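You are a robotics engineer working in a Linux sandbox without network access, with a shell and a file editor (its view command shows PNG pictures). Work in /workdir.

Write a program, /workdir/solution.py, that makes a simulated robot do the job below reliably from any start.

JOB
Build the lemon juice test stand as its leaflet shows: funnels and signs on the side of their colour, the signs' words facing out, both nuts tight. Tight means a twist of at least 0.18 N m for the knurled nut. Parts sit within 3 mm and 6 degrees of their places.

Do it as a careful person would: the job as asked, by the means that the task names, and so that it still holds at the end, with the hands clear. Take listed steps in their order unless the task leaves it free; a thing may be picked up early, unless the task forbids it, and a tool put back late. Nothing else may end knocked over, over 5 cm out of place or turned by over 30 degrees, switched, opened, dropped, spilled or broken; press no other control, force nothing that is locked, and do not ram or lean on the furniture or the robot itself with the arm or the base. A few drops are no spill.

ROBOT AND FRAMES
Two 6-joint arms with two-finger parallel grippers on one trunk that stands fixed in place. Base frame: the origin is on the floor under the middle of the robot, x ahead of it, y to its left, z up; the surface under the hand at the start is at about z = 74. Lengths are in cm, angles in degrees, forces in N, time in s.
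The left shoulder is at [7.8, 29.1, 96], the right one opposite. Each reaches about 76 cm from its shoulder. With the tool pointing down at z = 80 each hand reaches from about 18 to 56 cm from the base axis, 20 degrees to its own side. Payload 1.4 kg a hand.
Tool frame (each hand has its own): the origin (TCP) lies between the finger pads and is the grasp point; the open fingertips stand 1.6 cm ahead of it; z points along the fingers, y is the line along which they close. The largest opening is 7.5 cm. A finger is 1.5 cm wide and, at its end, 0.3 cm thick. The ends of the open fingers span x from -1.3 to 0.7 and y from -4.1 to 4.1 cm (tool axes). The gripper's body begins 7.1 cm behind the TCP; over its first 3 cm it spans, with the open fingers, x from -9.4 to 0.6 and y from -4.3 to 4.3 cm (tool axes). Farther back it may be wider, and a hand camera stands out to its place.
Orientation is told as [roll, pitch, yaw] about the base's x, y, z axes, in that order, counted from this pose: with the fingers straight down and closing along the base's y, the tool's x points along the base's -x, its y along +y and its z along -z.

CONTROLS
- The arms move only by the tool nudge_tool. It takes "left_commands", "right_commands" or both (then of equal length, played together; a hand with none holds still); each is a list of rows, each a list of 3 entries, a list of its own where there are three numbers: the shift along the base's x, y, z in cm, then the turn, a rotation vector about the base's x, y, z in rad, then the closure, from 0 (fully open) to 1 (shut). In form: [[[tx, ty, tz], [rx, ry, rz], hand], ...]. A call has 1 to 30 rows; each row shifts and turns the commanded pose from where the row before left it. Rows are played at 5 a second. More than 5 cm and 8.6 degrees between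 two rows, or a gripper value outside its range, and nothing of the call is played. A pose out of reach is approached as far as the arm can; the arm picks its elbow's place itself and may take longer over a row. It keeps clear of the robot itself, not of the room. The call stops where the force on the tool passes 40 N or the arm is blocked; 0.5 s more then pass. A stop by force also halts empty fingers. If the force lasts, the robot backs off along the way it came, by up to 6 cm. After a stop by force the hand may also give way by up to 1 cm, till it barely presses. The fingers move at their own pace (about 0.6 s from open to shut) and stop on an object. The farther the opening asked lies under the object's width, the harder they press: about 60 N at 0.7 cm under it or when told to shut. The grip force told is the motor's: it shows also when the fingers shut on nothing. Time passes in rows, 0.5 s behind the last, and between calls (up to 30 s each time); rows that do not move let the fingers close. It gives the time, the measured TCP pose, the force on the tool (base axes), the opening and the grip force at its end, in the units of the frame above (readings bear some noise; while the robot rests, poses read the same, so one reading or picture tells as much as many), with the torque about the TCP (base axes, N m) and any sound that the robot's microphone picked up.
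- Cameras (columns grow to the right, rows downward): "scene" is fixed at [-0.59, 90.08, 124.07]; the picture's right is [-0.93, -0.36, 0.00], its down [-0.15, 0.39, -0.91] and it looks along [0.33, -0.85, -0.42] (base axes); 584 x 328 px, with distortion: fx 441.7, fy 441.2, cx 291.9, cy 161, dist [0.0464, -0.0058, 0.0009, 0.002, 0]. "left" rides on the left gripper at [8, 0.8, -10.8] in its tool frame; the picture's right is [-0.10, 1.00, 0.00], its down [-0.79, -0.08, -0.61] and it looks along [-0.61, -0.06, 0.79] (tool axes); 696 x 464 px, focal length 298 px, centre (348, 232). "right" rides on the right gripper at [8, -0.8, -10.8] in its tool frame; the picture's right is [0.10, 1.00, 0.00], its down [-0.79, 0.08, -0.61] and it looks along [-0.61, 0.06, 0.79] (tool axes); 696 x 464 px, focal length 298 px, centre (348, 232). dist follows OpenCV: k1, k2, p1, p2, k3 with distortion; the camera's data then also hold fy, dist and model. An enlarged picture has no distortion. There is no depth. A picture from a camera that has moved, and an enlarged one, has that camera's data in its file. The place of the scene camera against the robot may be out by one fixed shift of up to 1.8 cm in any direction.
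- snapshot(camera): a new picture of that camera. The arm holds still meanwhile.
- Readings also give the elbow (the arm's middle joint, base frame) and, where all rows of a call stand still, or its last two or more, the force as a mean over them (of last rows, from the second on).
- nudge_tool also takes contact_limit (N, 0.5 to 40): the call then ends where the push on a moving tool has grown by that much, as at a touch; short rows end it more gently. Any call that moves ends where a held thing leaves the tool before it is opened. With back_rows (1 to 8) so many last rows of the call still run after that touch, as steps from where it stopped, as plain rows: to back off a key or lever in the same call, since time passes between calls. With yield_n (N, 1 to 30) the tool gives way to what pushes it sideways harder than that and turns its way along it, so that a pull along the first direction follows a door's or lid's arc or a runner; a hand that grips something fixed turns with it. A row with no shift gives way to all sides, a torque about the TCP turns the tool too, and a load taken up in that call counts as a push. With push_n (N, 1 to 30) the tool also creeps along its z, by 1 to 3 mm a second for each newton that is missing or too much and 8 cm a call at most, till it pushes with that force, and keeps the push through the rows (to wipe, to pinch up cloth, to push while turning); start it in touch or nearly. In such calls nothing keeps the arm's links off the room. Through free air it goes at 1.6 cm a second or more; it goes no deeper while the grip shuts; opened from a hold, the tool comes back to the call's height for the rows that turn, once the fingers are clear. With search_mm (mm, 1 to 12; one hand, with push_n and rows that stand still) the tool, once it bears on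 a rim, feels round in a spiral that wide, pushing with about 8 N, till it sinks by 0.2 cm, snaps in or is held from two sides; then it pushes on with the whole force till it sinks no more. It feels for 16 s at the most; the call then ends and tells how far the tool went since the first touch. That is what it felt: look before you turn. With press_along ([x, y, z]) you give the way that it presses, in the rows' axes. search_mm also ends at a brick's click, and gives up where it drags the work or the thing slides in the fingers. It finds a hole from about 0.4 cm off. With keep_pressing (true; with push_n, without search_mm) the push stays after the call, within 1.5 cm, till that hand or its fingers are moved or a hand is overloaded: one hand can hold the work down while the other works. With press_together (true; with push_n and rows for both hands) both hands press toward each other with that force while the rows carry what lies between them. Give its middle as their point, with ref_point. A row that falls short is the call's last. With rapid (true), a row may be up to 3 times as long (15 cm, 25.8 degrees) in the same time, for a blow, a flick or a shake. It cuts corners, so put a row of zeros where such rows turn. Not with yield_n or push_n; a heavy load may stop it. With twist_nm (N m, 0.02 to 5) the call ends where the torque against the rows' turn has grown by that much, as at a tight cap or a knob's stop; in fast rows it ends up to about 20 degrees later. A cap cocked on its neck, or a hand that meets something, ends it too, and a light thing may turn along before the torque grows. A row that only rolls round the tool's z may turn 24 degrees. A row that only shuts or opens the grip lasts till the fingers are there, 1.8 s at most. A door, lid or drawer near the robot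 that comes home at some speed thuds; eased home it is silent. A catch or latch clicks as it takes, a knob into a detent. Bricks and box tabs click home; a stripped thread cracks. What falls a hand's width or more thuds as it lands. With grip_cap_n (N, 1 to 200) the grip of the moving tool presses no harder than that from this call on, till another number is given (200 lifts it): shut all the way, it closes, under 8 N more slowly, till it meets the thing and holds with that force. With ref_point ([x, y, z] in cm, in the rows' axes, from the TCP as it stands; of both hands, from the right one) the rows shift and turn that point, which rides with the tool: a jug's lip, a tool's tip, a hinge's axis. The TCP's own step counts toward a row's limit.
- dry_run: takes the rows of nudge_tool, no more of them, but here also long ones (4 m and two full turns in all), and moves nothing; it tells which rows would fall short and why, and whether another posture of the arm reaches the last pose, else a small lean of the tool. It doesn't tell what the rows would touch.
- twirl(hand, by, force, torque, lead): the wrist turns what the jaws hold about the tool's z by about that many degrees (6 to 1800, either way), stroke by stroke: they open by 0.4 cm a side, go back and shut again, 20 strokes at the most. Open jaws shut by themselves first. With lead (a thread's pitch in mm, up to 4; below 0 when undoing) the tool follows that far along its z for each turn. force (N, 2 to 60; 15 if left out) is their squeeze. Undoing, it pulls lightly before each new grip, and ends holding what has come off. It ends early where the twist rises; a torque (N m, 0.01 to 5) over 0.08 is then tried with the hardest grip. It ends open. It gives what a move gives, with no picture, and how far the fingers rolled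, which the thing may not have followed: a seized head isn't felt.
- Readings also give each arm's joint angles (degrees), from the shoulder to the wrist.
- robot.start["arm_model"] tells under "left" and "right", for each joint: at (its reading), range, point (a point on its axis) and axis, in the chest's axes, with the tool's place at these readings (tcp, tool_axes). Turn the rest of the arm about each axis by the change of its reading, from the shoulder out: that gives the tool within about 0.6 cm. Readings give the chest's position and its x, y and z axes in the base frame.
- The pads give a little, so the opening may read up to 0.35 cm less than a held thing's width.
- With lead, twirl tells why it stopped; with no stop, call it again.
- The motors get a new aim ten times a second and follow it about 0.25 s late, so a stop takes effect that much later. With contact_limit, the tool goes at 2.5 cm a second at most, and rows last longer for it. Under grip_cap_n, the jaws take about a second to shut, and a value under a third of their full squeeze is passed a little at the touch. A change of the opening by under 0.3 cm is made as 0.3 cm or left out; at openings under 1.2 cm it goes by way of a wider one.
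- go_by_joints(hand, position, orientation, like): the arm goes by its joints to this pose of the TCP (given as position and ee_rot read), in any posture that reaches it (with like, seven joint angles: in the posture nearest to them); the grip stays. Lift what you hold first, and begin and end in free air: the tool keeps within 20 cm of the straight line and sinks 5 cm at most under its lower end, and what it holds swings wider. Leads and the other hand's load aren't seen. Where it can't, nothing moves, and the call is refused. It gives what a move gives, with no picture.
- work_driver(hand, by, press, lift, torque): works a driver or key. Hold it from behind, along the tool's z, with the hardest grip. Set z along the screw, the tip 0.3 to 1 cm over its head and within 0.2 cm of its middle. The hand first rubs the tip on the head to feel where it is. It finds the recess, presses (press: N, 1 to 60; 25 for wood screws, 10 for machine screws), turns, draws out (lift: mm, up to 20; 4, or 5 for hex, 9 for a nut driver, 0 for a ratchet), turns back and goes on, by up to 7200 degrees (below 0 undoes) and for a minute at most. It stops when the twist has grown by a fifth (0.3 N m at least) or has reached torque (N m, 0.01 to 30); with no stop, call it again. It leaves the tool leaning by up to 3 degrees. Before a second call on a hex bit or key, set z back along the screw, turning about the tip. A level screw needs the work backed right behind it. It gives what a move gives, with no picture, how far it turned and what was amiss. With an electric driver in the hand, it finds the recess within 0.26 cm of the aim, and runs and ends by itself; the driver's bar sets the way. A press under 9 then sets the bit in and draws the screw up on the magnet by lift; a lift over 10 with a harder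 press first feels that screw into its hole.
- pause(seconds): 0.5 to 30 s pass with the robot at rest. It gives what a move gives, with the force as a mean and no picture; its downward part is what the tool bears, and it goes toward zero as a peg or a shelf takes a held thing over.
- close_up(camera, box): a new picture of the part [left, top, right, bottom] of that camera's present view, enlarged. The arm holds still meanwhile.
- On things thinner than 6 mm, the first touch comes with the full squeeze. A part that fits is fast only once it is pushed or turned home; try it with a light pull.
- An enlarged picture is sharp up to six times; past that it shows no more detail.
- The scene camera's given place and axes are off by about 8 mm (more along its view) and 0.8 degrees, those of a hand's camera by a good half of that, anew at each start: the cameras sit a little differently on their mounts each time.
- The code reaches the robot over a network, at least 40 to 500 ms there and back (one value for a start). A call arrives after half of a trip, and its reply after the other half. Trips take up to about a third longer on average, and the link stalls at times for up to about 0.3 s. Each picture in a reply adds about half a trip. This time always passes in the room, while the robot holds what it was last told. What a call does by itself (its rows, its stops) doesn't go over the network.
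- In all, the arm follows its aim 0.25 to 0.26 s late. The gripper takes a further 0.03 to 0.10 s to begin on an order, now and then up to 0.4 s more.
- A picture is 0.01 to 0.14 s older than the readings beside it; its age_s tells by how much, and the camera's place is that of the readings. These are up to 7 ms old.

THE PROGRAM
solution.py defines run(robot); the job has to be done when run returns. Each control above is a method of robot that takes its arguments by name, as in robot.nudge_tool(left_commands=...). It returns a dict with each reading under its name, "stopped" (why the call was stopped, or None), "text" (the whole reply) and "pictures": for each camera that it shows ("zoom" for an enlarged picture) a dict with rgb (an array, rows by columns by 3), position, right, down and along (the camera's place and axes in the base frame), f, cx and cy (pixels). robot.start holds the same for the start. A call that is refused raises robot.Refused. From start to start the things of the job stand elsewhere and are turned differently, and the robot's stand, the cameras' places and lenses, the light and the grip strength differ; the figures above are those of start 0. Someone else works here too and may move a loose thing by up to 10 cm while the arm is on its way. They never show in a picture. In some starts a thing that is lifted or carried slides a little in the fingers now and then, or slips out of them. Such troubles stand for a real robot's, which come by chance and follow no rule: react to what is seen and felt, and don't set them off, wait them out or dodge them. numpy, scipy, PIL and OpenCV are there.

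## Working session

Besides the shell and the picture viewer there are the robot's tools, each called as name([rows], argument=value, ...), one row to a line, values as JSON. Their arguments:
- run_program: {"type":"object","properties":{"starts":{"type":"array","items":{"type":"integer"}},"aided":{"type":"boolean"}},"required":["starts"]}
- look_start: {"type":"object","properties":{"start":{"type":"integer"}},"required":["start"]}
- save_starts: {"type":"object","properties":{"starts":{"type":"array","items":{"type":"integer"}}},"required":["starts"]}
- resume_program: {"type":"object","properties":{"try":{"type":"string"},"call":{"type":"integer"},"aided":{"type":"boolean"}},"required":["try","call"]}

Start 0 reads:
time_s: 0.0
left_position: [29.73, 15.13, 99.76]
left_ee_rot: [-1.4, 0.1, -0.6]
left_contact_force: [0.7, 0.2, 0.4]
left_torque: [0.0, -0.03, 0.02]
left_grip_width: 7.5
left_finger_force: 0.0
left_joint angles: [27.3, 9.6, 0.0, 90.1, 79.6, 88.7, 26.7]
left_elbow: [11.68, 27.08, 121.99]
right_position: [25.95, -7.67, 100.24]
right_ee_rot: [1.2, 0.1, 1.1]
right_contact_force: [0.3, -0.2, -0.1]
right_torque: [0.06, 0.05, 0.02]
right_grip_width: 7.5
right_finger_force: 0.0
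right_joint angles: [42.2, 12.5, 0.0, 85.6, 81.2, 89.1, 41.1]
right_elbow: [11.68, -24.8, 121.8]
chest position: [0.0, -0.01, 95.98]
chest axes: [[1.0, -0.0002, 0.0], [0.0002, 1.0, 0.0], [0.0, 0.0, 1.0]]
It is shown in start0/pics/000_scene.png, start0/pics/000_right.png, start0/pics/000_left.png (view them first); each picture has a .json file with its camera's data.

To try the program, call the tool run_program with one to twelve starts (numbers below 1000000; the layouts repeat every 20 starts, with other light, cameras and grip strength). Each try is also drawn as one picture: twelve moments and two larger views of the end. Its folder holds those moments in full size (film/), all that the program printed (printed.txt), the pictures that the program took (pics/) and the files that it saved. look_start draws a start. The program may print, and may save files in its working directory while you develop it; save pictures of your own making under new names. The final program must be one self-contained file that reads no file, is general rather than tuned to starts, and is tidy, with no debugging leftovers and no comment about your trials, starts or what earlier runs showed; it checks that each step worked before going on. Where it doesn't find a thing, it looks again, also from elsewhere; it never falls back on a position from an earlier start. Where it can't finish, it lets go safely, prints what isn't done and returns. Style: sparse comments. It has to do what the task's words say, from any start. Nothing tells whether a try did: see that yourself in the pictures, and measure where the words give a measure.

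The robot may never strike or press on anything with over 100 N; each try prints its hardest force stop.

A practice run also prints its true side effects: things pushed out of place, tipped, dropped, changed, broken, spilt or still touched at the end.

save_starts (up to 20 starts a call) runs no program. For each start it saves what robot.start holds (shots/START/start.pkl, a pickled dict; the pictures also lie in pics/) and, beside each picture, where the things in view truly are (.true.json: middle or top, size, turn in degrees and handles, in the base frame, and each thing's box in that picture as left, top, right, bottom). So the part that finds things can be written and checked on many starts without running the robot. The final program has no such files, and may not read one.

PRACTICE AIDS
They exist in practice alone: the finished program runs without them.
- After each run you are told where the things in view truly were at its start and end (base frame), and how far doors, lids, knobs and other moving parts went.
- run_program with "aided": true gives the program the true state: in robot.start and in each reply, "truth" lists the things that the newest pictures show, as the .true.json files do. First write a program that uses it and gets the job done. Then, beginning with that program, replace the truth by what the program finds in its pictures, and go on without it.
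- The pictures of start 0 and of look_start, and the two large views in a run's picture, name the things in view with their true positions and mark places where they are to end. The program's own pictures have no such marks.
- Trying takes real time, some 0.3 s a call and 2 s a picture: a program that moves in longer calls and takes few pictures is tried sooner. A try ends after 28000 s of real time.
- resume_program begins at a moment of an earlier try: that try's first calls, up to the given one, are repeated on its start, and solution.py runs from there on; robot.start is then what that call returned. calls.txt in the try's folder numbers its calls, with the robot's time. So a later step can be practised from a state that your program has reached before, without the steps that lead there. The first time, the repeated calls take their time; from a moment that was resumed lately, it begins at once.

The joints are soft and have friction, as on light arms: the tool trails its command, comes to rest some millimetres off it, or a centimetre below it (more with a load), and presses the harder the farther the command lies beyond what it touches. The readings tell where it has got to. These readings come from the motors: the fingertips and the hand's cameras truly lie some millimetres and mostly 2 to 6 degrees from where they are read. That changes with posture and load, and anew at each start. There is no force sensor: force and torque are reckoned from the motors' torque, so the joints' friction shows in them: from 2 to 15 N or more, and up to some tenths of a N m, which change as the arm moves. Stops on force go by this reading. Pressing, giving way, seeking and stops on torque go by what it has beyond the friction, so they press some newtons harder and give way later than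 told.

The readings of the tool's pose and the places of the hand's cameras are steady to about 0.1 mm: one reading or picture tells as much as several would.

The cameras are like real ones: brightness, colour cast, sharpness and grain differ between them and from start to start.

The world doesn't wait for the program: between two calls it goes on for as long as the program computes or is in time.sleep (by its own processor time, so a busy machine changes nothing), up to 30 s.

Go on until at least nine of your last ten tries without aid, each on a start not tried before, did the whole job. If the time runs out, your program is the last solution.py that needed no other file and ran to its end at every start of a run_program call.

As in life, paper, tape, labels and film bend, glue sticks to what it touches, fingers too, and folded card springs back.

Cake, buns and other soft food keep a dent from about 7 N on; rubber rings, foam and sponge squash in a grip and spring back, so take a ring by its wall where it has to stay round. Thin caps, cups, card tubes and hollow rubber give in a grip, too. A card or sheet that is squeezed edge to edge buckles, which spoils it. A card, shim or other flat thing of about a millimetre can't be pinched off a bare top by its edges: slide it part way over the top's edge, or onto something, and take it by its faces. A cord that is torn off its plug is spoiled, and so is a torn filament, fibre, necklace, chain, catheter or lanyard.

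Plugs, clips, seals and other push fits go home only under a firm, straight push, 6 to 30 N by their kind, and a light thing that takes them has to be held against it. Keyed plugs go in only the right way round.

```bash
cd /workdir; ls -laR . | head -50; cat start0/pics/*.json; nproc; free -g; python3 -c "import cv2, scipy, numpy; print(cv2.__version__, scipy.__version__, numpy.__version__)"; pip list 2>/dev/null
```

```text
.:
total 16
drwxr-xr-x  4 agent agent 4096 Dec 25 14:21 .
drwxr-xr-x 22 root  root  4096 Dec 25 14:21 ..
drwxr-xr-x  2 agent agent 4096 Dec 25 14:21 pics
drwxr-xr-x  3 agent agent 4096 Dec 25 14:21 start0

./pics:
total 8
drwxr-xr-x 2 agent agent 4096 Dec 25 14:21 .
drwxr-xr-x 4 agent agent 4096 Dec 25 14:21 ..

./start0:
total 12
drwxr-xr-x 3 agent agent 4096 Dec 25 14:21 .
drwxr-xr-x 4 agent agent 4096 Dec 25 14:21 ..
drwxr-xr-x 2 agent agent 4096 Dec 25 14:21 pics

./start0/pics:
total 1160
drwxr-xr-x 2 agent agent   4096 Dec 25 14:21 .
drwxr-xr-x 3 agent agent   4096 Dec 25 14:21 ..
-rw-r--r-- 1 agent agent    197 Jan  1  1970 000_left.json
-rw-r--r-- 1 agent agent 442360 Jan  1  1970 000_left.png
-rw-r--r-- 1 agent agent    195 Jan  1  1970 000_right.json
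-rw-r--r-- 1 agent agent 457875 Jan  1  1970 000_right.png
-rw-r--r-- 1 agent agent    274 Jan  1  1970 000_scene.json
-rw-r--r-- 1 agent agent 262806 Jan  1  1970 000_scene.png
{"position": [21.73, 16.24, 110.56], "right": [0.1062, 0.994, -0.0243], "down": [0.7869, -0.0691, 0.6131], "along": [0.6078, -0.0842, -0.7896], "f": 298.4, "cx": 348.0, "cy": 232.0, "age_s": 0.021}{"position": [18.05, -8.78, 110.96], "right": [-0.1171, 0.9929, 0.0212], "down": [0.7866, 0.0796, 0.6123], "along": [0.6063, 0.0885, -0.7903], "f": 298.4, "cx": 348.0, "cy": 232.0, "age_s": 0.02}{"position": [-0.59, 90.08, 124.07], "right": [-0.9331, -0.3597, 0.0], "down": [-0.1513, 0.3926, -0.9072], "along": [0.3263, -0.8465, -0.4207], "f": 441.7, "cx": 291.9, "cy": 161.0, "fy": 441.2, "dist": [0.0464, -0.0058, 0.0009, 0.002, 0], "model": "radial", "age_s": 0.058}2
               total        used        free      shared  buff/cache   available
Mem:               3           0           3           0           0           3
Swap:              0           0           0
4.12.0 1.16.1 2.3.5
```

View /workdir/start0/pics/000_scene.png

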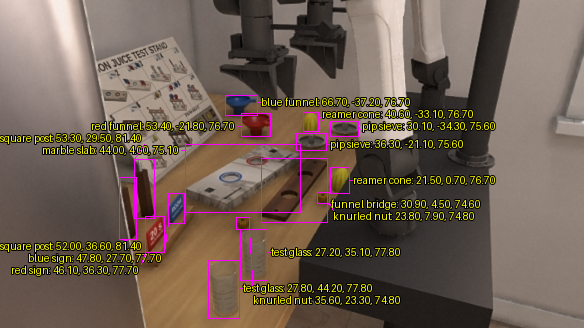

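View /workdir/start0/pics/000_right.png

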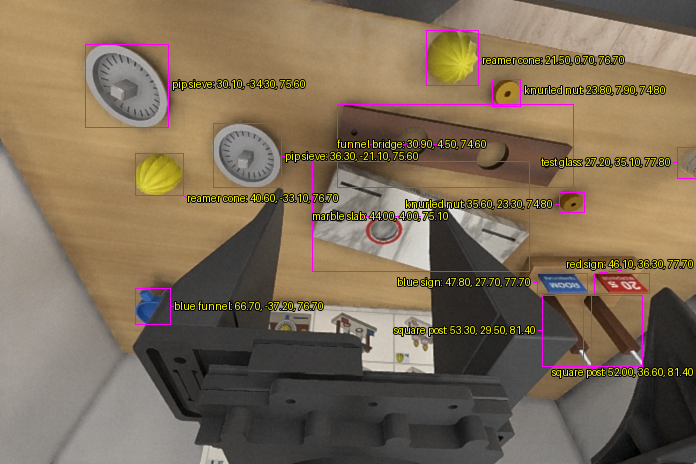

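View /workdir/start0/pics/000_left.png

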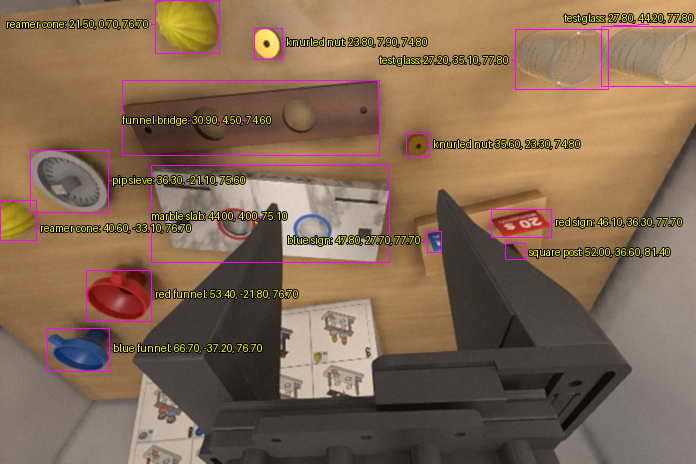

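save_starts(starts=[0,1,2,3,4,5,6,7,8,9,10,11,12,13,14,15,16,17,18,19])

```text
shots/0: start.pkl, pics/000_scene.true.json, pics/000_right.true.json, pics/000_left.true.json
shots/1: start.pkl, pics/000_scene.true.json, pics/000_right.true.json, pics/000_left.true.json
shots/2: start.pkl, pics/000_scene.true.json, pics/000_right.true.json, pics/000_left.true.json
shots/3: start.pkl, pics/000_scene.true.json, pics/000_right.true.json, pics/000_left.true.json
shots/4: start.pkl, pics/000_scene.true.json, pics/000_right.true.json, pics/000_left.true.json
shots/5: start.pkl, pics/000_scene.true.json, pics/000_right.true.json, pics/000_left.true.json
shots/6: start.pkl, pics/000_scene.true.json, pics/000_right.true.json, pics/000_left.true.json
shots/7: start.pkl, pics/000_scene.true.json, pics/000_right.true.json, pics/000_left.true.json
shots/8: start.pkl, pics/000_scene.true.json, pics/000_right.true.json, pics/000_left.true.json
shots/9: start.pkl, pics/000_scene.true.json, pics/000_right.true.json, pics/000_left.true.json
shots/10: start.pkl, pics/000_scene.true.json, pics/000_right.true.json, pics/000_left.true.json
shots/11: start.pkl, pics/000_scene.true.json, pics/000_right.true.json, pics/000_left.true.json
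shots/12: start.pkl, pics/000_scene.true.json, pics/000_right.true.json, pics/000_left.true.json
shots/13: start.pkl, pics/000_scene.true.json, pics/000_right.true.json, pics/000_left.true.json
shots/14: start.pkl, pics/000_scene.true.json, pics/000_right.true.json, pics/000_left.true.json
shots/15: start.pkl, pics/000_scene.true.json, pics/000_right.true.json, pics/000_left.true.json
shots/16: start.pkl, pics/000_scene.true.json, pics/000_right.true.json, pics/000_left.true.json
shots/17: start.pkl, pics/000_scene.true.json, pics/000_right.true.json, pics/000_left.true.json
shots/18: start.pkl, pics/000_scene.true.json, pics/000_right.true.json, pics/000_left.true.json
shots/19: start.pkl, pics/000_scene.true.json, pics/000_right.true.json, pics/000_left.true.json
```

look_start(start=1)

```text
time_s: 0.0
left_position: [32.19, 8.25, 96.06]
left_ee_rot: [-0.8, -0.3, -1.2]
left_contact_force: [0.2, 0.2, -0.2]
left_torque: [-0.02, 0.0, -0.02]
left_grip_width: 7.5
left_finger_force: 0.0
left_joint angles: [35.3, 22.4, 0.0, 82.1, 74.8, 89.5, 34.1]
left_elbow: [15.79, 23.0, 120.4]
right_position: [25.24, -9.89, 101.74]
right_ee_rot: [1.3, -0.1, 1.1]
right_contact_force: [-0.2, -0.1, -1.3]
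right_torque: [0.03, -0.03, -0.02]
right_grip_width: 7.5
right_finger_force: 0.1
right_joint angles: [40.0, 8.2, 0.0, 87.3, 83.6, 89.0, 38.9]
right_elbow: [10.39, -26.28, 122.1]
chest position: [0.01, -0.01, 96.0]
chest axes: [[1.0, -0.0002, 0.0], [0.0002, 1.0, 0.0], [0.0, 0.0, 1.0]]
pictures: runs/002_start1/pics/000_scene.png, runs/002_start1/pics/000_right.png, runs/002_start1/pics/000_left.png
```

```bash
cd /workdir; ls shots/0 shots/0/pics; cat shots/0/pics/000_scene.true.json; echo; cat shots/0/pics/000_left.true.json; python3 -c "
import pickle
d=pickle.load(open('shots/0/start.pkl','rb'))
for k,v in d.items():
    if k=='pictures':
        for c,p in v.items(): print(c,{a:(b if a!='rgb' else b.shape) for a,b in p.items()})
    else: print(k,repr(v))
"
```

```text
shots/0:
pics
start.pkl

shots/0/pics:
000_left.json
000_left.png
000_left.true.json
000_right.json
000_right.png
000_right.true.json
000_scene.json
000_scene.png
000_scene.true.json
{"time_s": 0.0, "things": [{"name": "marble slab", "centre": [44.0, 4.0, 75.1], "size": [29.6, 12.0, 2.2], "yaw": -101.0, "tilt": 0, "foot_top_z": [74.0, 76.2], "box": [185, 144, 300, 212]}, {"name": "funnel bridge", "centre": [30.9, 4.5, 74.6], "size": [28.4, 5.6, 1.2], "yaw": -90.0, "tilt": 0, "foot_top_z": [74.0, 75.2], "box": [261, 158, 327, 222]}, {"name": "square post", "centre": [52.0, 36.6, 81.4], "size": [1.8, 1.8, 14.0], "yaw": -79.0, "tilt": 0, "foot_top_z": [74.4, 88.4], "box": [119, 177, 136, 239]}, {"name": "test glass", "centre": [27.8, 44.2, 77.8], "size": [4.4, 4.4, 7.6], "yaw": -43.0, "tilt": 0, "foot_top_z": [74.0, 81.6], "box": [208, 260, 239, 318]}, {"name": "blue sign", "centre": [47.8, 27.7, 77.7], "size": [5.6, 0.4, 4.6], "yaw": -79.0, "tilt": 0, "foot_top_z": [75.4, 80.0], "box": [168, 193, 184, 223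]}, {"name": "blue funnel", "centre": [66.7, -37.2, 76.7], "size": [8.5, 10.4, 5.4], "yaw": -74.0, "tilt": 0, "foot_top_z": [74.0, 79.4], "box": [225, 95, 257, 115]}, {"name": "pip sieve", "centre": [36.3, -21.1, 75.6], "size": [8.6, 8.6, 3.2], "yaw": 177.0, "tilt": 0, "foot_top_z": [74.0, 77.2], "box": [296, 133, 326, 150]}, {"name": "reamer cone", "centre": [21.5, 0.7, 76.7], "size": [4.8, 4.8, 5.4], "yaw": 163.0, "tilt": 0, "foot_top_z": [74.0, 79.4], "box": [330, 167, 349, 193]}, {"name": "square post", "centre": [53.3, 29.5, 81.4], "size": [1.8, 1.8, 14.0], "yaw": -79.0, "tilt": 0, "foot_top_z": [74.4, 88.4], "box": [134, 159, 154, 218]}, {"name": "test glass", "centre": [27.2, 35.1, 77.8], "size": [4.4, 4.4, 7.6], "yaw": 159.0, "tilt": 0, "foot_top_z": [74.0, 81.6], "box": [240, 229, 267, 280]}, {"name": "red sign", "centre": [46.1, 36.3, 77.7], "size": [5.6, 0.4, 4.6], "yaw": -79.0, "tilt": 0, "foot_top_z": [75.4, 80.0], "box": [145, 216, 164, 252]}, {"name": "red funnel", "centre": [53.4, -21.8, 76.7], "size": [8.5, 10.4, 5.4], "yaw": -118.0, "tilt": 0, "foot_top_z": [74.0, 79.4], "box": [241, 113, 270, 136]}, {"name": "pip sieve", "centre": [30.1, -34.3, 75.6], "size": [8.6, 8.6, 3.2], "yaw": -23.0, "tilt": 0, "foot_top_z": [74.0, 77.2], "box": [330, 121, 358, 136]}, {"name": "reamer cone", "centre": [40.6, -33.1, 76.7], "size": [4.8, 4.8, 5.4], "yaw": -130.0, "tilt": 0, "foot_top_z": [74.0, 79.4], "box": [303, 112, 318, 131]}, {"name": "knurled nut", "centre": [35.6, 23.3, 74.8], "size": [2.6, 2.6, 1.6], "yaw": -103.0, "tilt": 0, "foot_top_z": [74.0, 75.6], "box": [236, 217, 249, 229]}, {"name": "knurled nut", "centre": [23.8, 7.9, 74.8], "size": [2.6, 2.6, 1.6], "yaw": 1.0, "tilt": 0, "foot_top_z": [74.0, 75.6], "box": [317, 192, 329, 203]}]}
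{"time_s": 0.0, "things": [{"name": "marble slab", "centre": [44.0, 4.0, 75.1], "size": [29.6, 12.0, 2.2], "yaw": -101.0, "tilt": 0, "foot_top_z": [74.0, 76.2], "box": [151, 165, 389, 262]}, {"name": "funnel bridge", "centre": [30.9, 4.5, 74.6], "size": [28.4, 5.6, 1.2], "yaw": -90.0, "tilt": 0, "foot_top_z": [74.0, 75.2], "box": [122, 80, 379, 155]}, {"name": "square post", "centre": [52.0, 36.6, 81.4], "size": [1.8, 1.8, 14.0], "yaw": -79.0, "tilt": 0, "foot_top_z": [74.4, 88.4], "box": [505, 243, 525, 259]}, {"name": "test glass", "centre": [27.8, 44.2, 77.8], "size": [4.4, 4.4, 7.6], "yaw": -43.0, "tilt": 0, "foot_top_z": [74.0, 81.6], "box": [601, 26, 696, 86]}, {"name": "blue sign", "centre": [47.8, 27.7, 77.7], "size": [5.6, 0.4, 4.6], "yaw": -79.0, "tilt": 0, "foot_top_z": [75.4, 80.0], "box": [427, 231, 441, 252]}, {"name": "blue funnel", "centre": [66.7, -37.2, 76.7], "size": [8.5, 10.4, 5.4], "yaw": -74.0, "tilt": 0, "foot_top_z": [74.0, 79.4], "box": [47, 328, 109, 371]}, {"name": "pip sieve", "centre": [36.3, -21.1, 75.6], "size": [8.6, 8.6, 3.2], "yaw": 177.0, "tilt": 0, "foot_top_z": [74.0, 77.2], "box": [30, 150, 108, 212]}, {"name": "reamer cone", "centre": [21.5, 0.7, 76.7], "size": [4.8, 4.8, 5.4], "yaw": 163.0, "tilt": 0, "foot_top_z": [74.0, 79.4], "box": [155, 0, 219, 53]}, {"name": "square post", "centre": [53.3, 29.5, 81.4], "size": [1.8, 1.8, 14.0], "yaw": -79.0, "tilt": 0, "foot_top_z": [74.4, 88.4]}, {"name": "test glass", "centre": [27.2, 35.1, 77.8], "size": [4.4, 4.4, 7.6], "yaw": 159.0, "tilt": 0, "foot_top_z": [74.0, 81.6], "box": [515, 29, 608, 89]}, {"name": "red sign", "centre": [46.1, 36.3, 77.7], "size": [5.6, 0.4, 4.6], "yaw": -79.0, "tilt": 0, "foot_top_z": [75.4, 80.0], "box": [491, 209, 551, 237]}, {"name": "red funnel", "centre":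 [53.4, -21.8, 76.7], "size": [8.5, 10.4, 5.4], "yaw": -118.0, "tilt": 0, "foot_top_z": [74.0, 79.4], "box": [86, 270, 151, 321]}, {"name": "pip sieve", "centre": [30.1, -34.3, 75.6], "size": [8.6, 8.6, 3.2], "yaw": -23.0, "tilt": 0, "foot_top_z": [74.0, 77.2]}, {"name": "reamer cone", "centre": [40.6, -33.1, 76.7], "size": [4.8, 4.8, 5.4], "yaw": -130.0, "tilt": 0, "foot_top_z": [74.0, 79.4], "box": [0, 200, 36, 240]}, {"name": "knurled nut", "centre": [35.6, 23.3, 74.8], "size": [2.6, 2.6, 1.6], "yaw": -103.0, "tilt": 0, "foot_top_z": [74.0, 75.6], "box": [406, 133, 429, 156]}, {"name": "knurled nut", "centre": [23.8, 7.9, 74.8], "size": [2.6, 2.6, 1.6], "yaw": 1.0, "tilt": 0, "foot_top_z": [74.0, 75.6], "box": [254, 28, 282, 59]}]}stopped None
text 'time_s: 0.0\nleft_position: [29.73, 15.13, 99.76]\nleft_ee_rot: [-1.4, 0.1, -0.6]\nleft_contact_force: [0.7, 0.2, 0.4]\nleft_torque: [0.0, -0.03, 0.02]\nleft_grip_width: 7.5\nleft_finger_force: 0.0\nleft_joint angles: [27.3, 9.6, 0.0, 90.1, 79.6, 88.7, 26.7]\nleft_elbow: [11.68, 27.08, 121.99]\nright_position: [25.95, -7.67, 100.24]\nright_ee_rot: [1.2, 0.1, 1.1]\nright_contact_force: [0.3, -0.2, -0.1]\nright_torque: [0.06, 0.05, 0.02]\nright_grip_width: 7.5\nright_finger_force: 0.0\nright_joint angles: [42.2, 12.5, 0.0, 85.6, 81.2, 89.1, 41.1]\nright_elbow: [11.68, -24.8, 121.8]\nchest position: [0.0, -0.01, 95.98]\nchest axes: [[1.0, -0.0002, 0.0], [0.0002, 1.0, 0.0], [0.0, 0.0, 1.0]]'
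time_s 0.0
left_position [29.73, 15.13, 99.76]
left_ee_rot [-1.4, 0.1, -0.6]
left_contact_force [0.7, 0.2, 0.4]
left_torque [0.0, -0.03, 0.02]
left_grip_width 7.5
left_finger_force 0.0
left_joint angles [27.3, 9.6, 0.0, 90.1, 79.6, 88.7, 26.7]
left_elbow [11.68, 27.08, 121.99]
right_position [25.95, -7.67, 100.24]
right_ee_rot [1.2, 0.1, 1.1]
right_contact_force [0.3, -0.2, -0.1]
right_torque [0.06, 0.05, 0.02]
right_grip_width 7.5
right_finger_force 0.0
right_joint angles [42.2, 12.5, 0.0, 85.6, 81.2, 89.1, 41.1]
right_elbow [11.68, -24.8, 121.8]
chest position [0.0, -0.01, 95.98]
chest axes [[1.0, -0.0002, 0.0], [0.0002, 1.0, 0.0], [0.0, 0.0, 1.0]]
scene {'position': array([ -0.59,  90.08, 124.07]), 'right': array([-0.9331, -0.3597,  0.    ]), 'down': array([-0.1513,  0.3926, -0.9072]), 'along': array([ 0.3263, -0.8465, -0.4207]), 'f': 441.7, 'cx': 291.9, 'cy': 161.0, 'fy': 441.2, 'dist': array([ 0.0464, -0.0058,  0.0009,  0.002 ,  0.    ]), 'model': 'radial', 'age_s': 0.058, 'rgb': (328, 584, 3)}
right {'position': array([ 18.05,  -8.78, 110.96]), 'right': array([-0.1171,  0.9929,  0.0212]), 'down': array([0.7866, 0.0796, 0.6123]), 'along': array([ 0.6063,  0.0885, -0.7903]), 'f': 298.4, 'cx': 348.0, 'cy': 232.0, 'age_s': 0.02, 'rgb': (464, 696, 3)}
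left {'position': array([ 21.73,  16.24, 110.56]), 'right': array([ 0.1062,  0.994 , -0.0243]), 'down': array([ 0.7869, -0.0691,  0.6131]), 'along': array([ 0.6078, -0.0842, -0.7896]), 'f': 298.4, 'cx': 348.0, 'cy': 232.0, 'age_s': 0.021, 'rgb': (464, 696, 3)}
arm_model {'left': {'at': [27.27, 9.63, 0.0, 90.13, 79.65, 88.68, 26.74], 'range': [[-148.0, 173.0], [-88.0, 118.0], [0.0, 0.0], [2.0, 175.0], [-88.0, 88.0], [2.0, 178.0], [-118.0, 118.0]], 'point': [[6.0, 30.0, -4.09], [7.78, 29.08, 0.0], [7.78, 29.08, 0.0], [11.7, 27.06, 26.03], [34.07, 15.53, 27.79], [37.65, 13.69, 20.43], [34.13, 15.41, 16.86]], 'axis': [[0.0, 0.0, -1.0], [0.4582, 0.8889, 0.0], [0.0, 0.0, 0.0], [0.4582, 0.8889, 0.0], [0.4582, 0.8889, 0.0], [0.8888, -0.4582, 0.0104], [0.0013, 0.0252, 0.9997]], 'slides': [False, False, False, False, False, False, False], 'tcp': [29.72, 15.12, 3.77], 'tool_axes': [[-1.0, 0.0094, 0.0011], [0.0094, 0.9996, -0.0252], [-0.0013, -0.0252, -0.9997]]}, 'right': {'at': [42.16, 12.49, 0.0, 85.64, 81.18, 89.07, 41.07], 'range': [[-148.0, 173.0], [-88.0, 118.0], [0.0, 0.0], [2.0, 175.0], [-88.0, 88.0], [2.0, 178.0], [-118.0, 118.0]], 'point': [[6.0, -30.0, -4.09], [7.48, -28.66, 0.0], [7.48, -28.66, 0.0], [11.71, -24.82, 25.78], [30.32, -7.98, 28.25], [33.31, -5.27, 20.9], [30.38, -7.85, 17.32]], 'axis': [[0.0, 0.0, 1.0], [-0.6712, 0.7413, 0.0], [0.0, 0.0, 0.0], [-0.6712, 0.7413, 0.0], [-0.6712, 0.7413, 0.0], [-0.7412, -0.6712, -0.012], [-0.0021, 0.0201, -0.9998]], 'slides': [False, False, False, False, False, False, False], 'tcp': [25.95, -7.67, 4.23], 'tool_axes': [[-0.9998, -0.0192, 0.0017], [-0.0192, 0.9996, 0.0202], [-0.0021, 0.0201, -0.9998]]}}
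```

```bash
cd /workdir; mkdir -p v; python3 -c "
import cv2,numpy as np
for c,nm in (('scene','sc'),):
  for b in range(2):
    ims=[cv2.imread(f'shots/{i}/pics/000_{c}.png') for i in range(b*10,b*10+10)]
    ims=[cv2.resize(i,(584,328)) for i in ims]
    ims+= [np.zeros_like(ims[0])]*2
    cv2.imwrite(f'v/{nm}{b}.png',np.vstack([np.hstack(ims[r*3:r*3+3]) for r in range(4)]))
"
```

```text
(no output)
```

View /workdir/v/sc0.png

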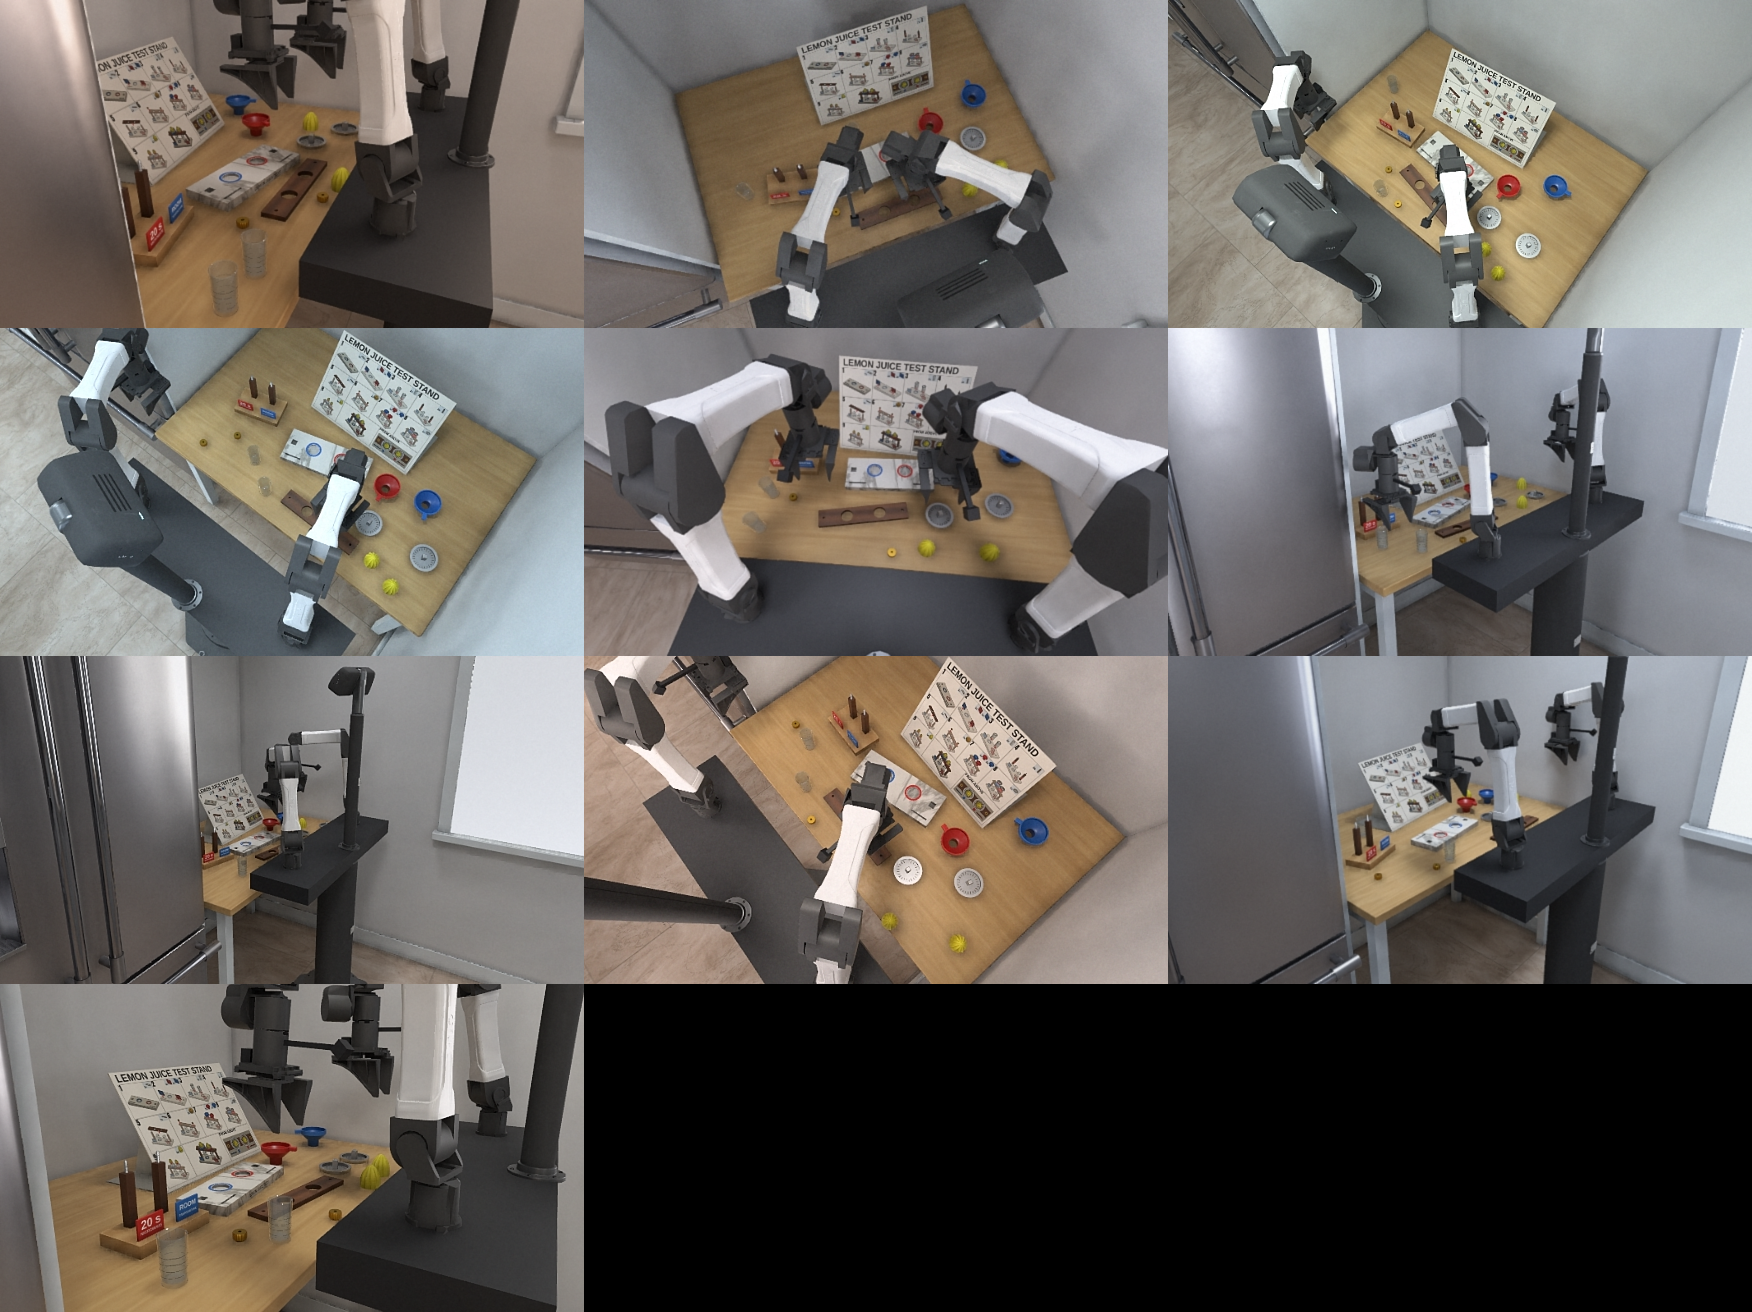

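View /workdir/v/sc1.png

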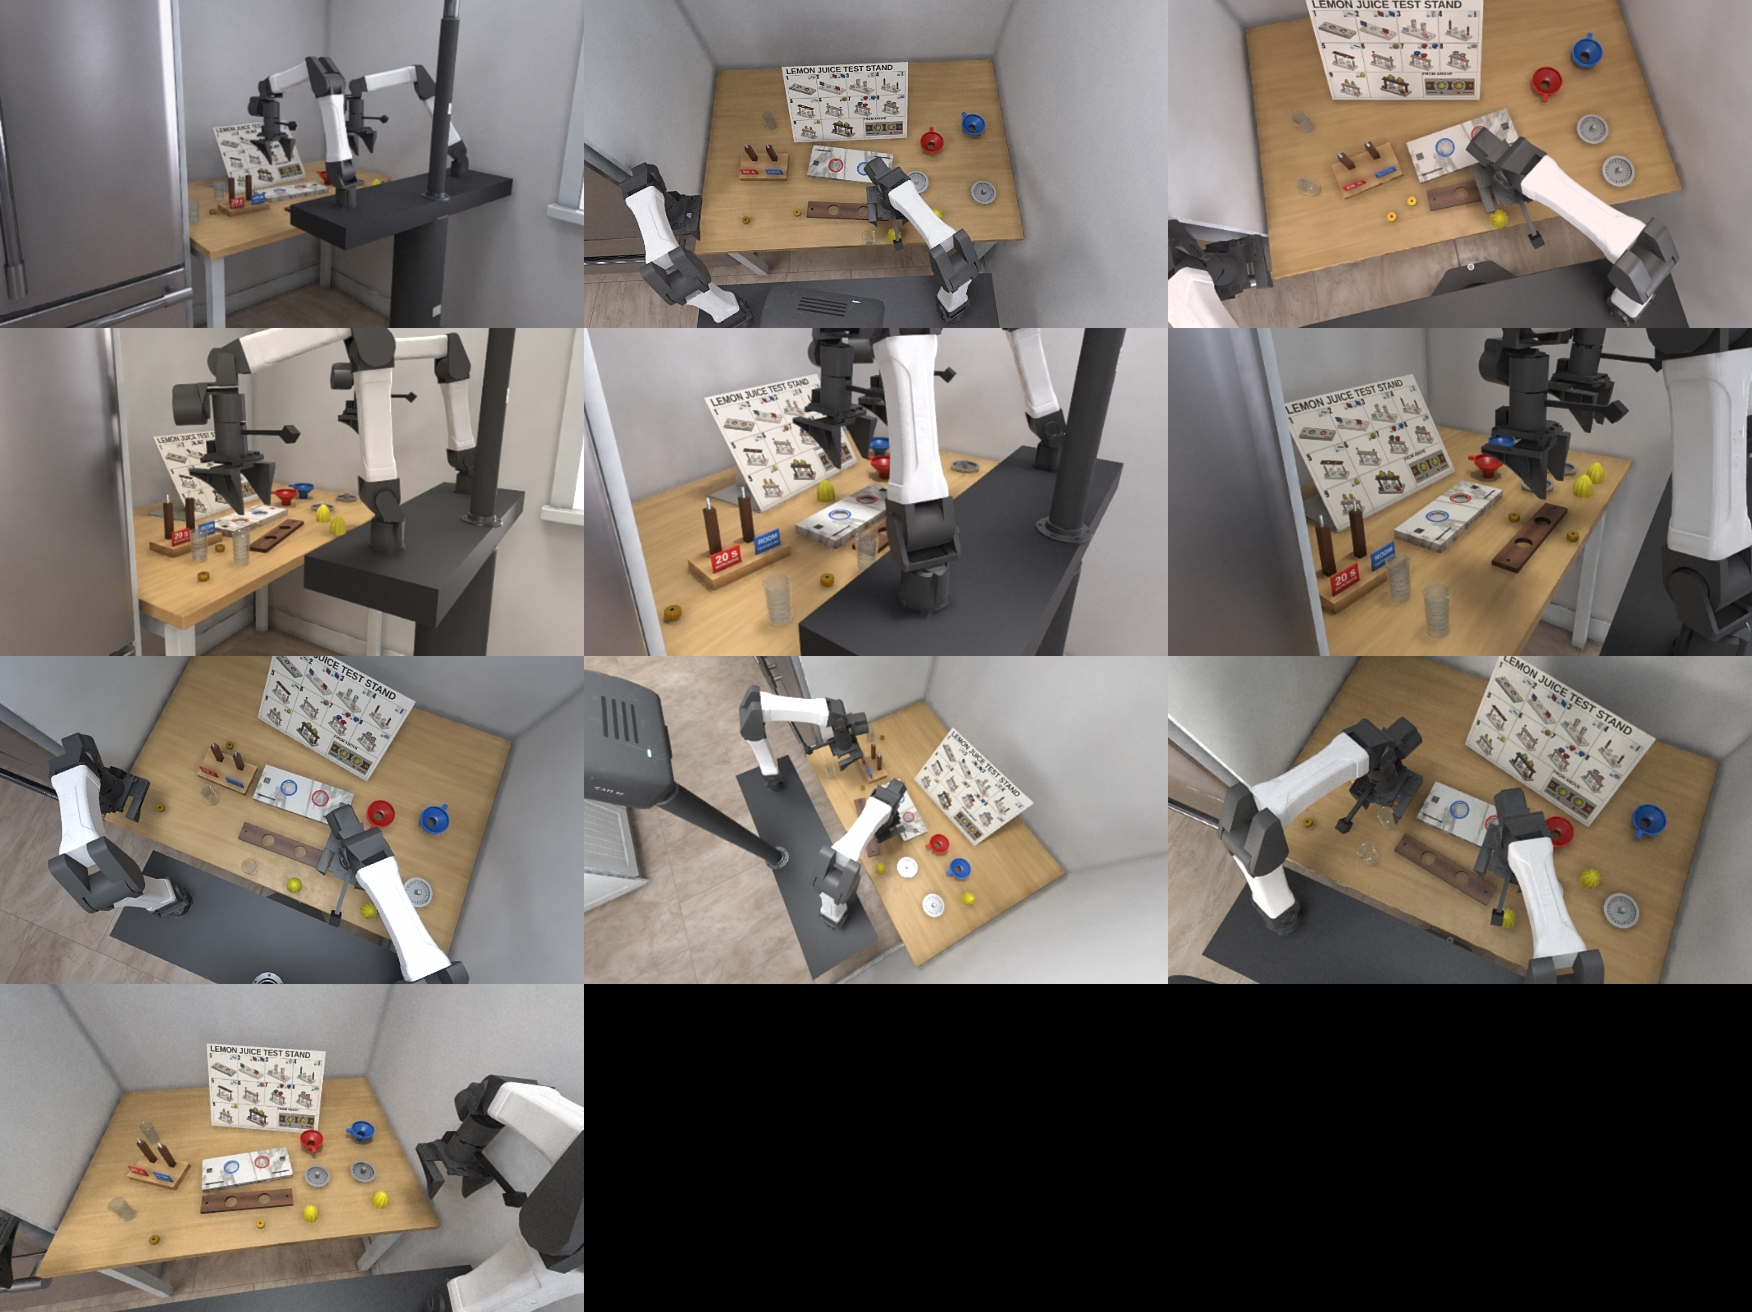

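```bash
cd /workdir; cat > lay.py <<'E'
import json,pickle,numpy as np,cv2
def things(i):
    out={}
    for c in ('scene','left','right'):
        for t in json.load(open(f'shots/{i}/pics/000_{c}.true.json'))['things']:
            out[(t['name'],tuple(t['centre']))]=t
    return sorted(out.values(),key=lambda t:t['name'])
if __name__=='__main__':
  ims=[]
  for i in range(20):
    d=pickle.load(open(f'shots/{i}/start.pkl','rb'))
    T=things(i)
    print(i,len(T),d['left_position'],d['left_ee_rot'],d['right_position'],d['right_ee_rot'],T[0]['foot_top_z'][0])
    S=3.5
    im=np.full((280,420,3),255,np.uint8)
    P=lambda x,y:(int(210-y*S),int(280-x*S))
    for t in T:
        c=t['centre'];s=t['size'];a=np.radians(t['yaw'])
        R=np.array([[np.cos(a),-np.sin(a)],[np.sin(a),np.cos(a)]])
        pts=np.array([P(*(np.array(c[:2])+R@np.array([u*s[0]/2,v*s[1]/2]))) for u,v in((1,1),(1,-1),(-1,-1),(-1,1))])
        n=t['name']
        col=(0,0,255) if 'red' in n else (255,0,0) if 'blue' in n else (0,200,200) if 'cone' in n else (0,140,200) if 'nut' in n else (0,160,0) if 'glass' in n else (0,0,0)
        cv2.polylines(im,[pts],True,col,1)
        cv2.line(im,P(*c[:2]),P(*(np.array(c[:2])+R@np.array([s[0]/2,0]))),col,1)
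    for y in(30,-30): cv2.circle(im,P(6,y),4,(0,0,0),-1); cv2.circle(im,P(6,y),int(50*S),(200,200,200),1)
    cv2.putText(im,str(i),(5,20),0,0.7,(0,0,0),2)
    ims.append(im)
  cv2.imwrite('v/lay.png',np.vstack([np.hstack(ims[r*4:r*4+4]) for r in range(5)]))
E
python3 lay.py; python3 -c "
from lay import *
import collections
A=collections.defaultdict(list)
for i in range(20):
    for t in things(i): A[t['name']].append(t['centre']+t['size']+[t['yaw']]+t['foot_top_z'])
for k,v in A.items():
    v=np.array(v);print(k,len(v),v.min(0),v.max(0))
"
```

```text
0 16 [29.73, 15.13, 99.76] [-1.4, 0.1, -0.6] [25.95, -7.67, 100.24] [1.2, 0.1, 1.1] 74.0
1 16 [32.19, 8.25, 96.06] [-0.8, -0.3, -1.2] [25.24, -9.89, 101.74] [1.3, -0.1, 1.1] 74.0
2 16 [21.27, 50.85, 97.87] [1.1, 0.1, 0.8] [26.98, -5.36, 95.85] [-0.3, -1.2, 0.9] 74.0
3 16 [27.45, 44.99, 100.53] [0.9, 0.6, 0.9] [34.21, -19.56, 96.01] [1.0, -0.3, 0.7] 74.0
4 16 [34.91, 18.82, 95.95] [-0.4, -0.8, -0.4] [30.8, -12.46, 95.91] [1.1, -0.3, 1.0] 74.0
5 16 [25.89, 46.36, 95.71] [-0.2, 1.5, 0.6] [26.29, -46.11, 95.81] [1.2, 1.5, -1.0] 74.0
6 16 [27.32, 4.59, 98.16] [0.0, -1.3, -0.6] [29.12, -16.23, 102.24] [1.3, 0.0, 0.6] 74.0
7 16 [25.43, 47.67, 99.68] [0.5, -1.0, 0.7] [32.21, -7.92, 95.95] [1.3, 0.1, 1.0] 74.0
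8 16 [31.98, 23.72, 99.26] [0.3, -0.9, -0.6] [28.28, -42.7, 98.03] [-0.4, 1.6, -0.9] 74.0
9 16 [31.21, 24.62, 95.78] [0.6, -0.5, -0.4] [26.22, -6.31, 98.18] [1.4, 0.3, 0.9] 74.0
10 16 [33.39, 34.83, 95.93] [1.4, -0.7, -1.4] [26.97, 0.54, 96.06] [1.3, 0.4, 1.2] 74.0
11 16 [26.77, 45.18, 101.14] [0.4, 1.3, 1.0] [30.26, -13.85, 96.01] [1.3, -0.2, 0.9] 74.0
12 16 [26.01, 46.18, 99.15] [-0.1, 0.6, 0.7] [31.91, -9.73, 95.97] [0.4, -0.7, 1.0] 74.0
13 16 [23.8, 48.65, 95.79] [-0.4, 1.7, 0.7] [26.13, -8.41, 102.04] [0.4, -1.0, 1.0] 74.0
14 16 [31.15, 12.25, 95.91] [0.0, -0.7, -0.8] [32.32, -9.0, 95.92] [-0.1, -1.2, 0.9] 74.0
15 16 [30.43, 13.33, 96.06] [-1.1, -0.2, -0.9] [31.04, -11.76, 99.18] [1.1, 0.0, 1.1] 74.0
16 16 [21.32, 50.84, 95.78] [1.2, 0.1, 0.8] [26.93, -6.07, 99.48] [-0.3, -1.4, 0.7] 74.0
17 16 [33.0, 22.39, 95.89] [0.6, -1.0, -0.6] [31.46, -11.58, 95.97] [0.3, -1.1, 0.9] 74.0
18 16 [34.86, 18.98, 95.92] [-0.2, -0.8, -0.5] [31.13, -11.45, 95.97] [0.7, -0.1, 1.0] 74.0
19 16 [21.63, 50.54, 95.7] [0.8, -0.2, 1.0] [29.12, -41.01, 95.56] [-0.3, 2.0, -0.7] 74.0
blue funnel 20 [  51.6  -45.9   76.7    8.5   10.4    5.4 -171.    74.    79.4] [ 75.3 -23.1  76.7   8.5  10.4   5.4 179.   74.   79.4]
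blue sign 20 [  42.1   17.9   77.7    5.6    0.4    4.6 -111.    75.4   80. ] [ 62.7  34.8  77.7   5.6   0.4   4.6 -71.   75.4  80. ]
funnel bridge 20 [  28.2  -14.5   74.6   28.4    5.6    1.2 -101.    74.    75.2] [47.8 13.2 74.6 28.4  5.6  1.2 94.  74.  75.2]
knurled nut 40 [  22.8   -6.9   74.8    2.6    2.6    1.6 -174.    74.    75.6] [ 63.9  51.6  74.8   2.6   2.6   1.6 174.   74.   75.6]
marble slab 20 [  41.5   -4.6   75.1   29.6   12.     2.2 -101.    74.    76.2] [63.7 12.6 75.1 29.6 12.   2.2 99.  74.  76.2]
pip sieve 40 [  28.2  -47.7   75.6    8.6    8.6    3.2 -159.    74.    77.2] [ 52.7 -14.   75.6   8.6   8.6   3.2 177.   74.   77.2]
reamer cone 40 [  21.5  -50.5   76.7    4.8    4.8    5.4 -153.    74.    79.4] [ 72.    3.8  76.7   4.8   4.8   5.4 172.   74.   79.4]
red funnel 20 [  49.3  -30.8   76.7    8.5   10.4    5.4 -118.    74.    79.4] [ 67.7  -9.8  76.7   8.5  10.4   5.4 173.   74.   79.4]
red sign 20 [  43.2   26.5   77.7    5.6    0.4    4.6 -111.    75.4   80. ] [ 62.6  43.6  77.7   5.6   0.4   4.6 -71.   75.4  80. ]
square post 40 [  47.9   17.4   81.4    1.8    1.8   14.  -111.    74.4   88.4] [ 68.5  44.1  81.4   1.8   1.8  14.  -71.   74.4  88.4]
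test glass 40 [  22.4   -6.9   77.8    4.4    4.4    7.6 -179.    74.    81.6] [ 76.3  60.   77.8   4.4   4.4   7.6 177.   74.   81.6]
```

View /workdir/v/lay.png

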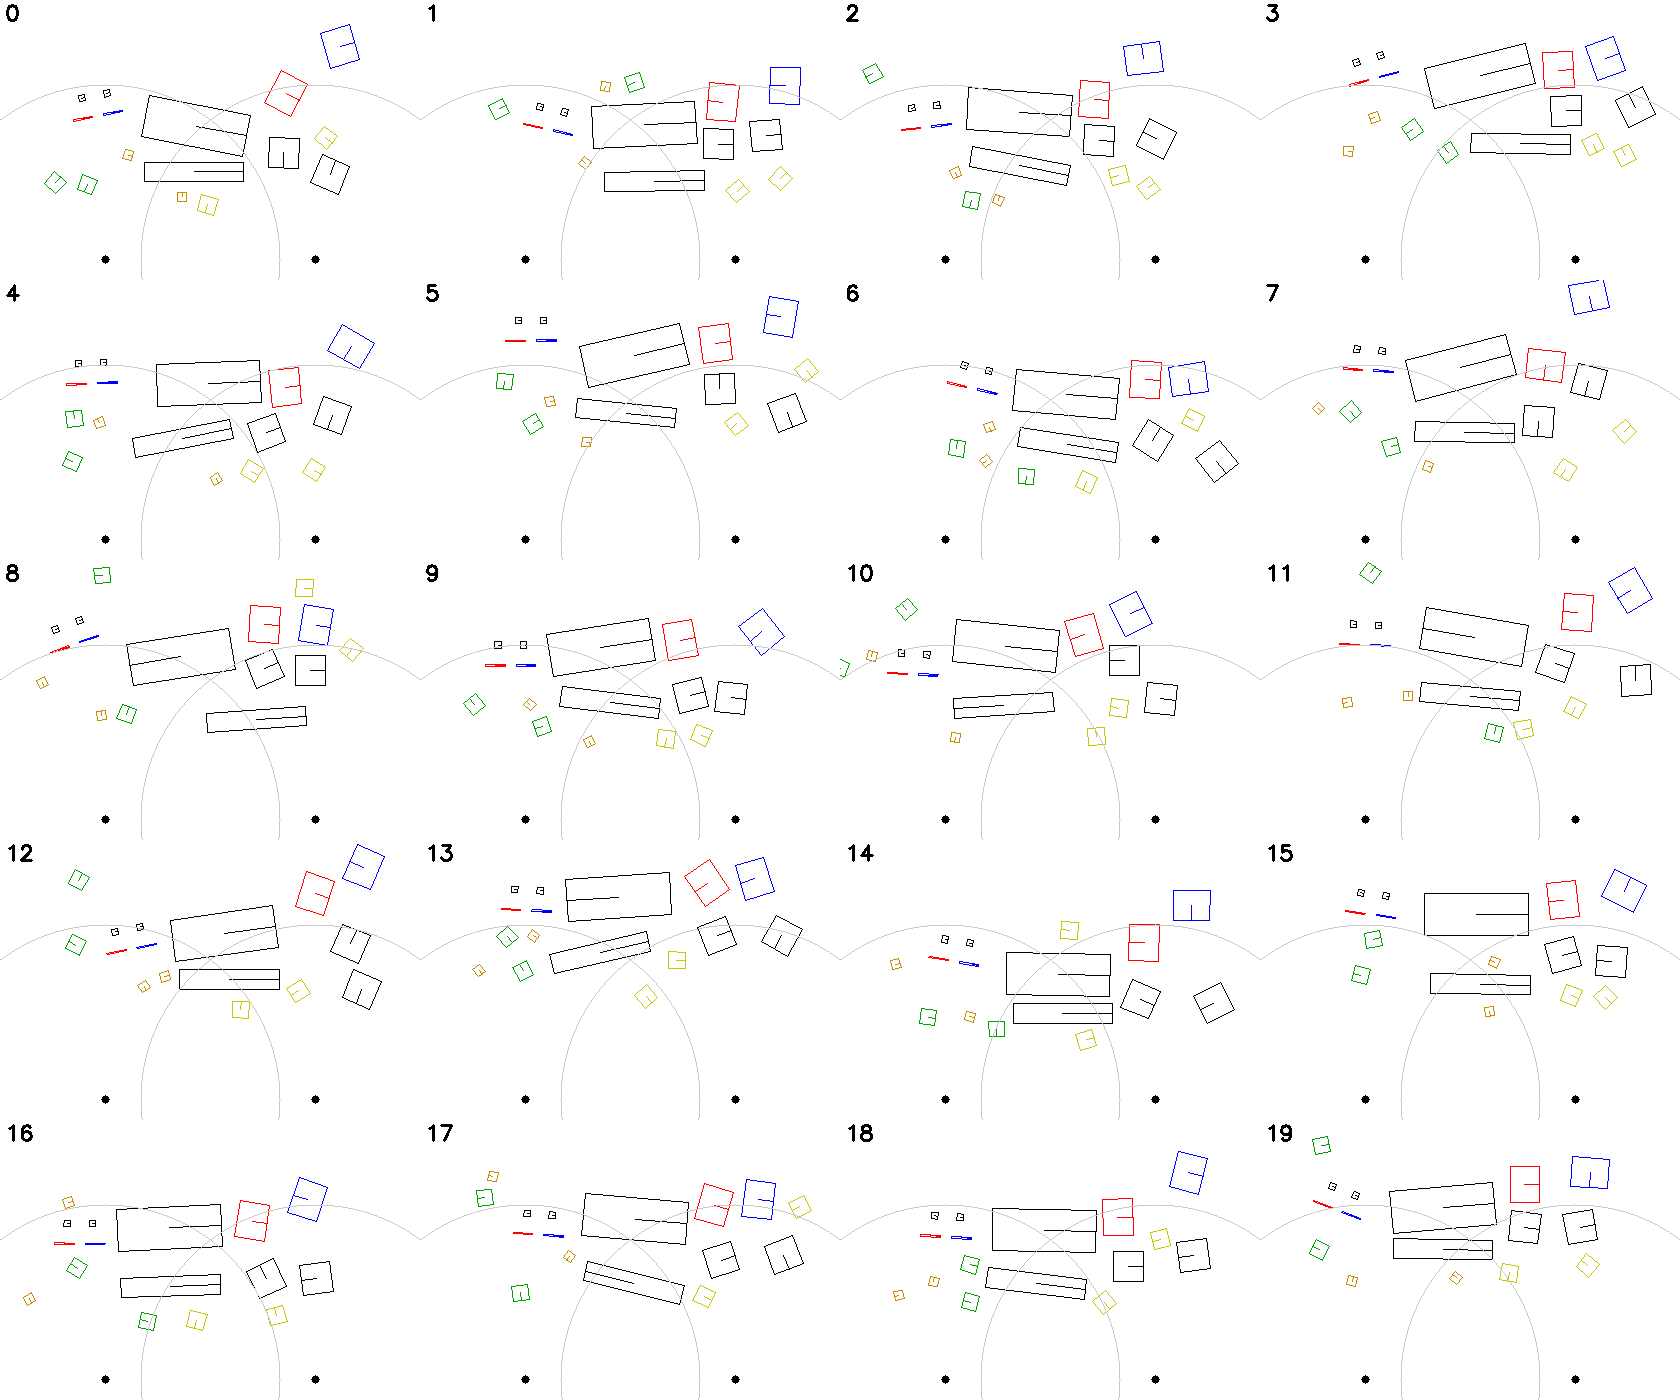

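```bash
cd /workdir; cat > solution.py <<'E'
import numpy as np
from PIL import Image
def run(robot):
    def cu(n,cam,box):
        r=robot.close_up(camera=cam,box=box)
        for k,p in r['pictures'].items():
            print(n,k,p['rgb'].shape,{a:b for a,b in p.items() if a!='rgb'})
            Image.fromarray(p['rgb']).save(f'{n}.png')
        print(r['text'])
    cu('all','scene',[190,55,335,150])
    for i,(x,y) in enumerate([(195,68),(255,65),(198,100),(255,100)]):
        cu(f'q{i}','scene',[x,y,x+75,y+45])
    cu('slab','scene',[215,135,315,195])
    cu('rack','scene',[140,135,220,190])
    cu('fun','scene',[325,105,410,165])
E
```

```text
(no output)
```

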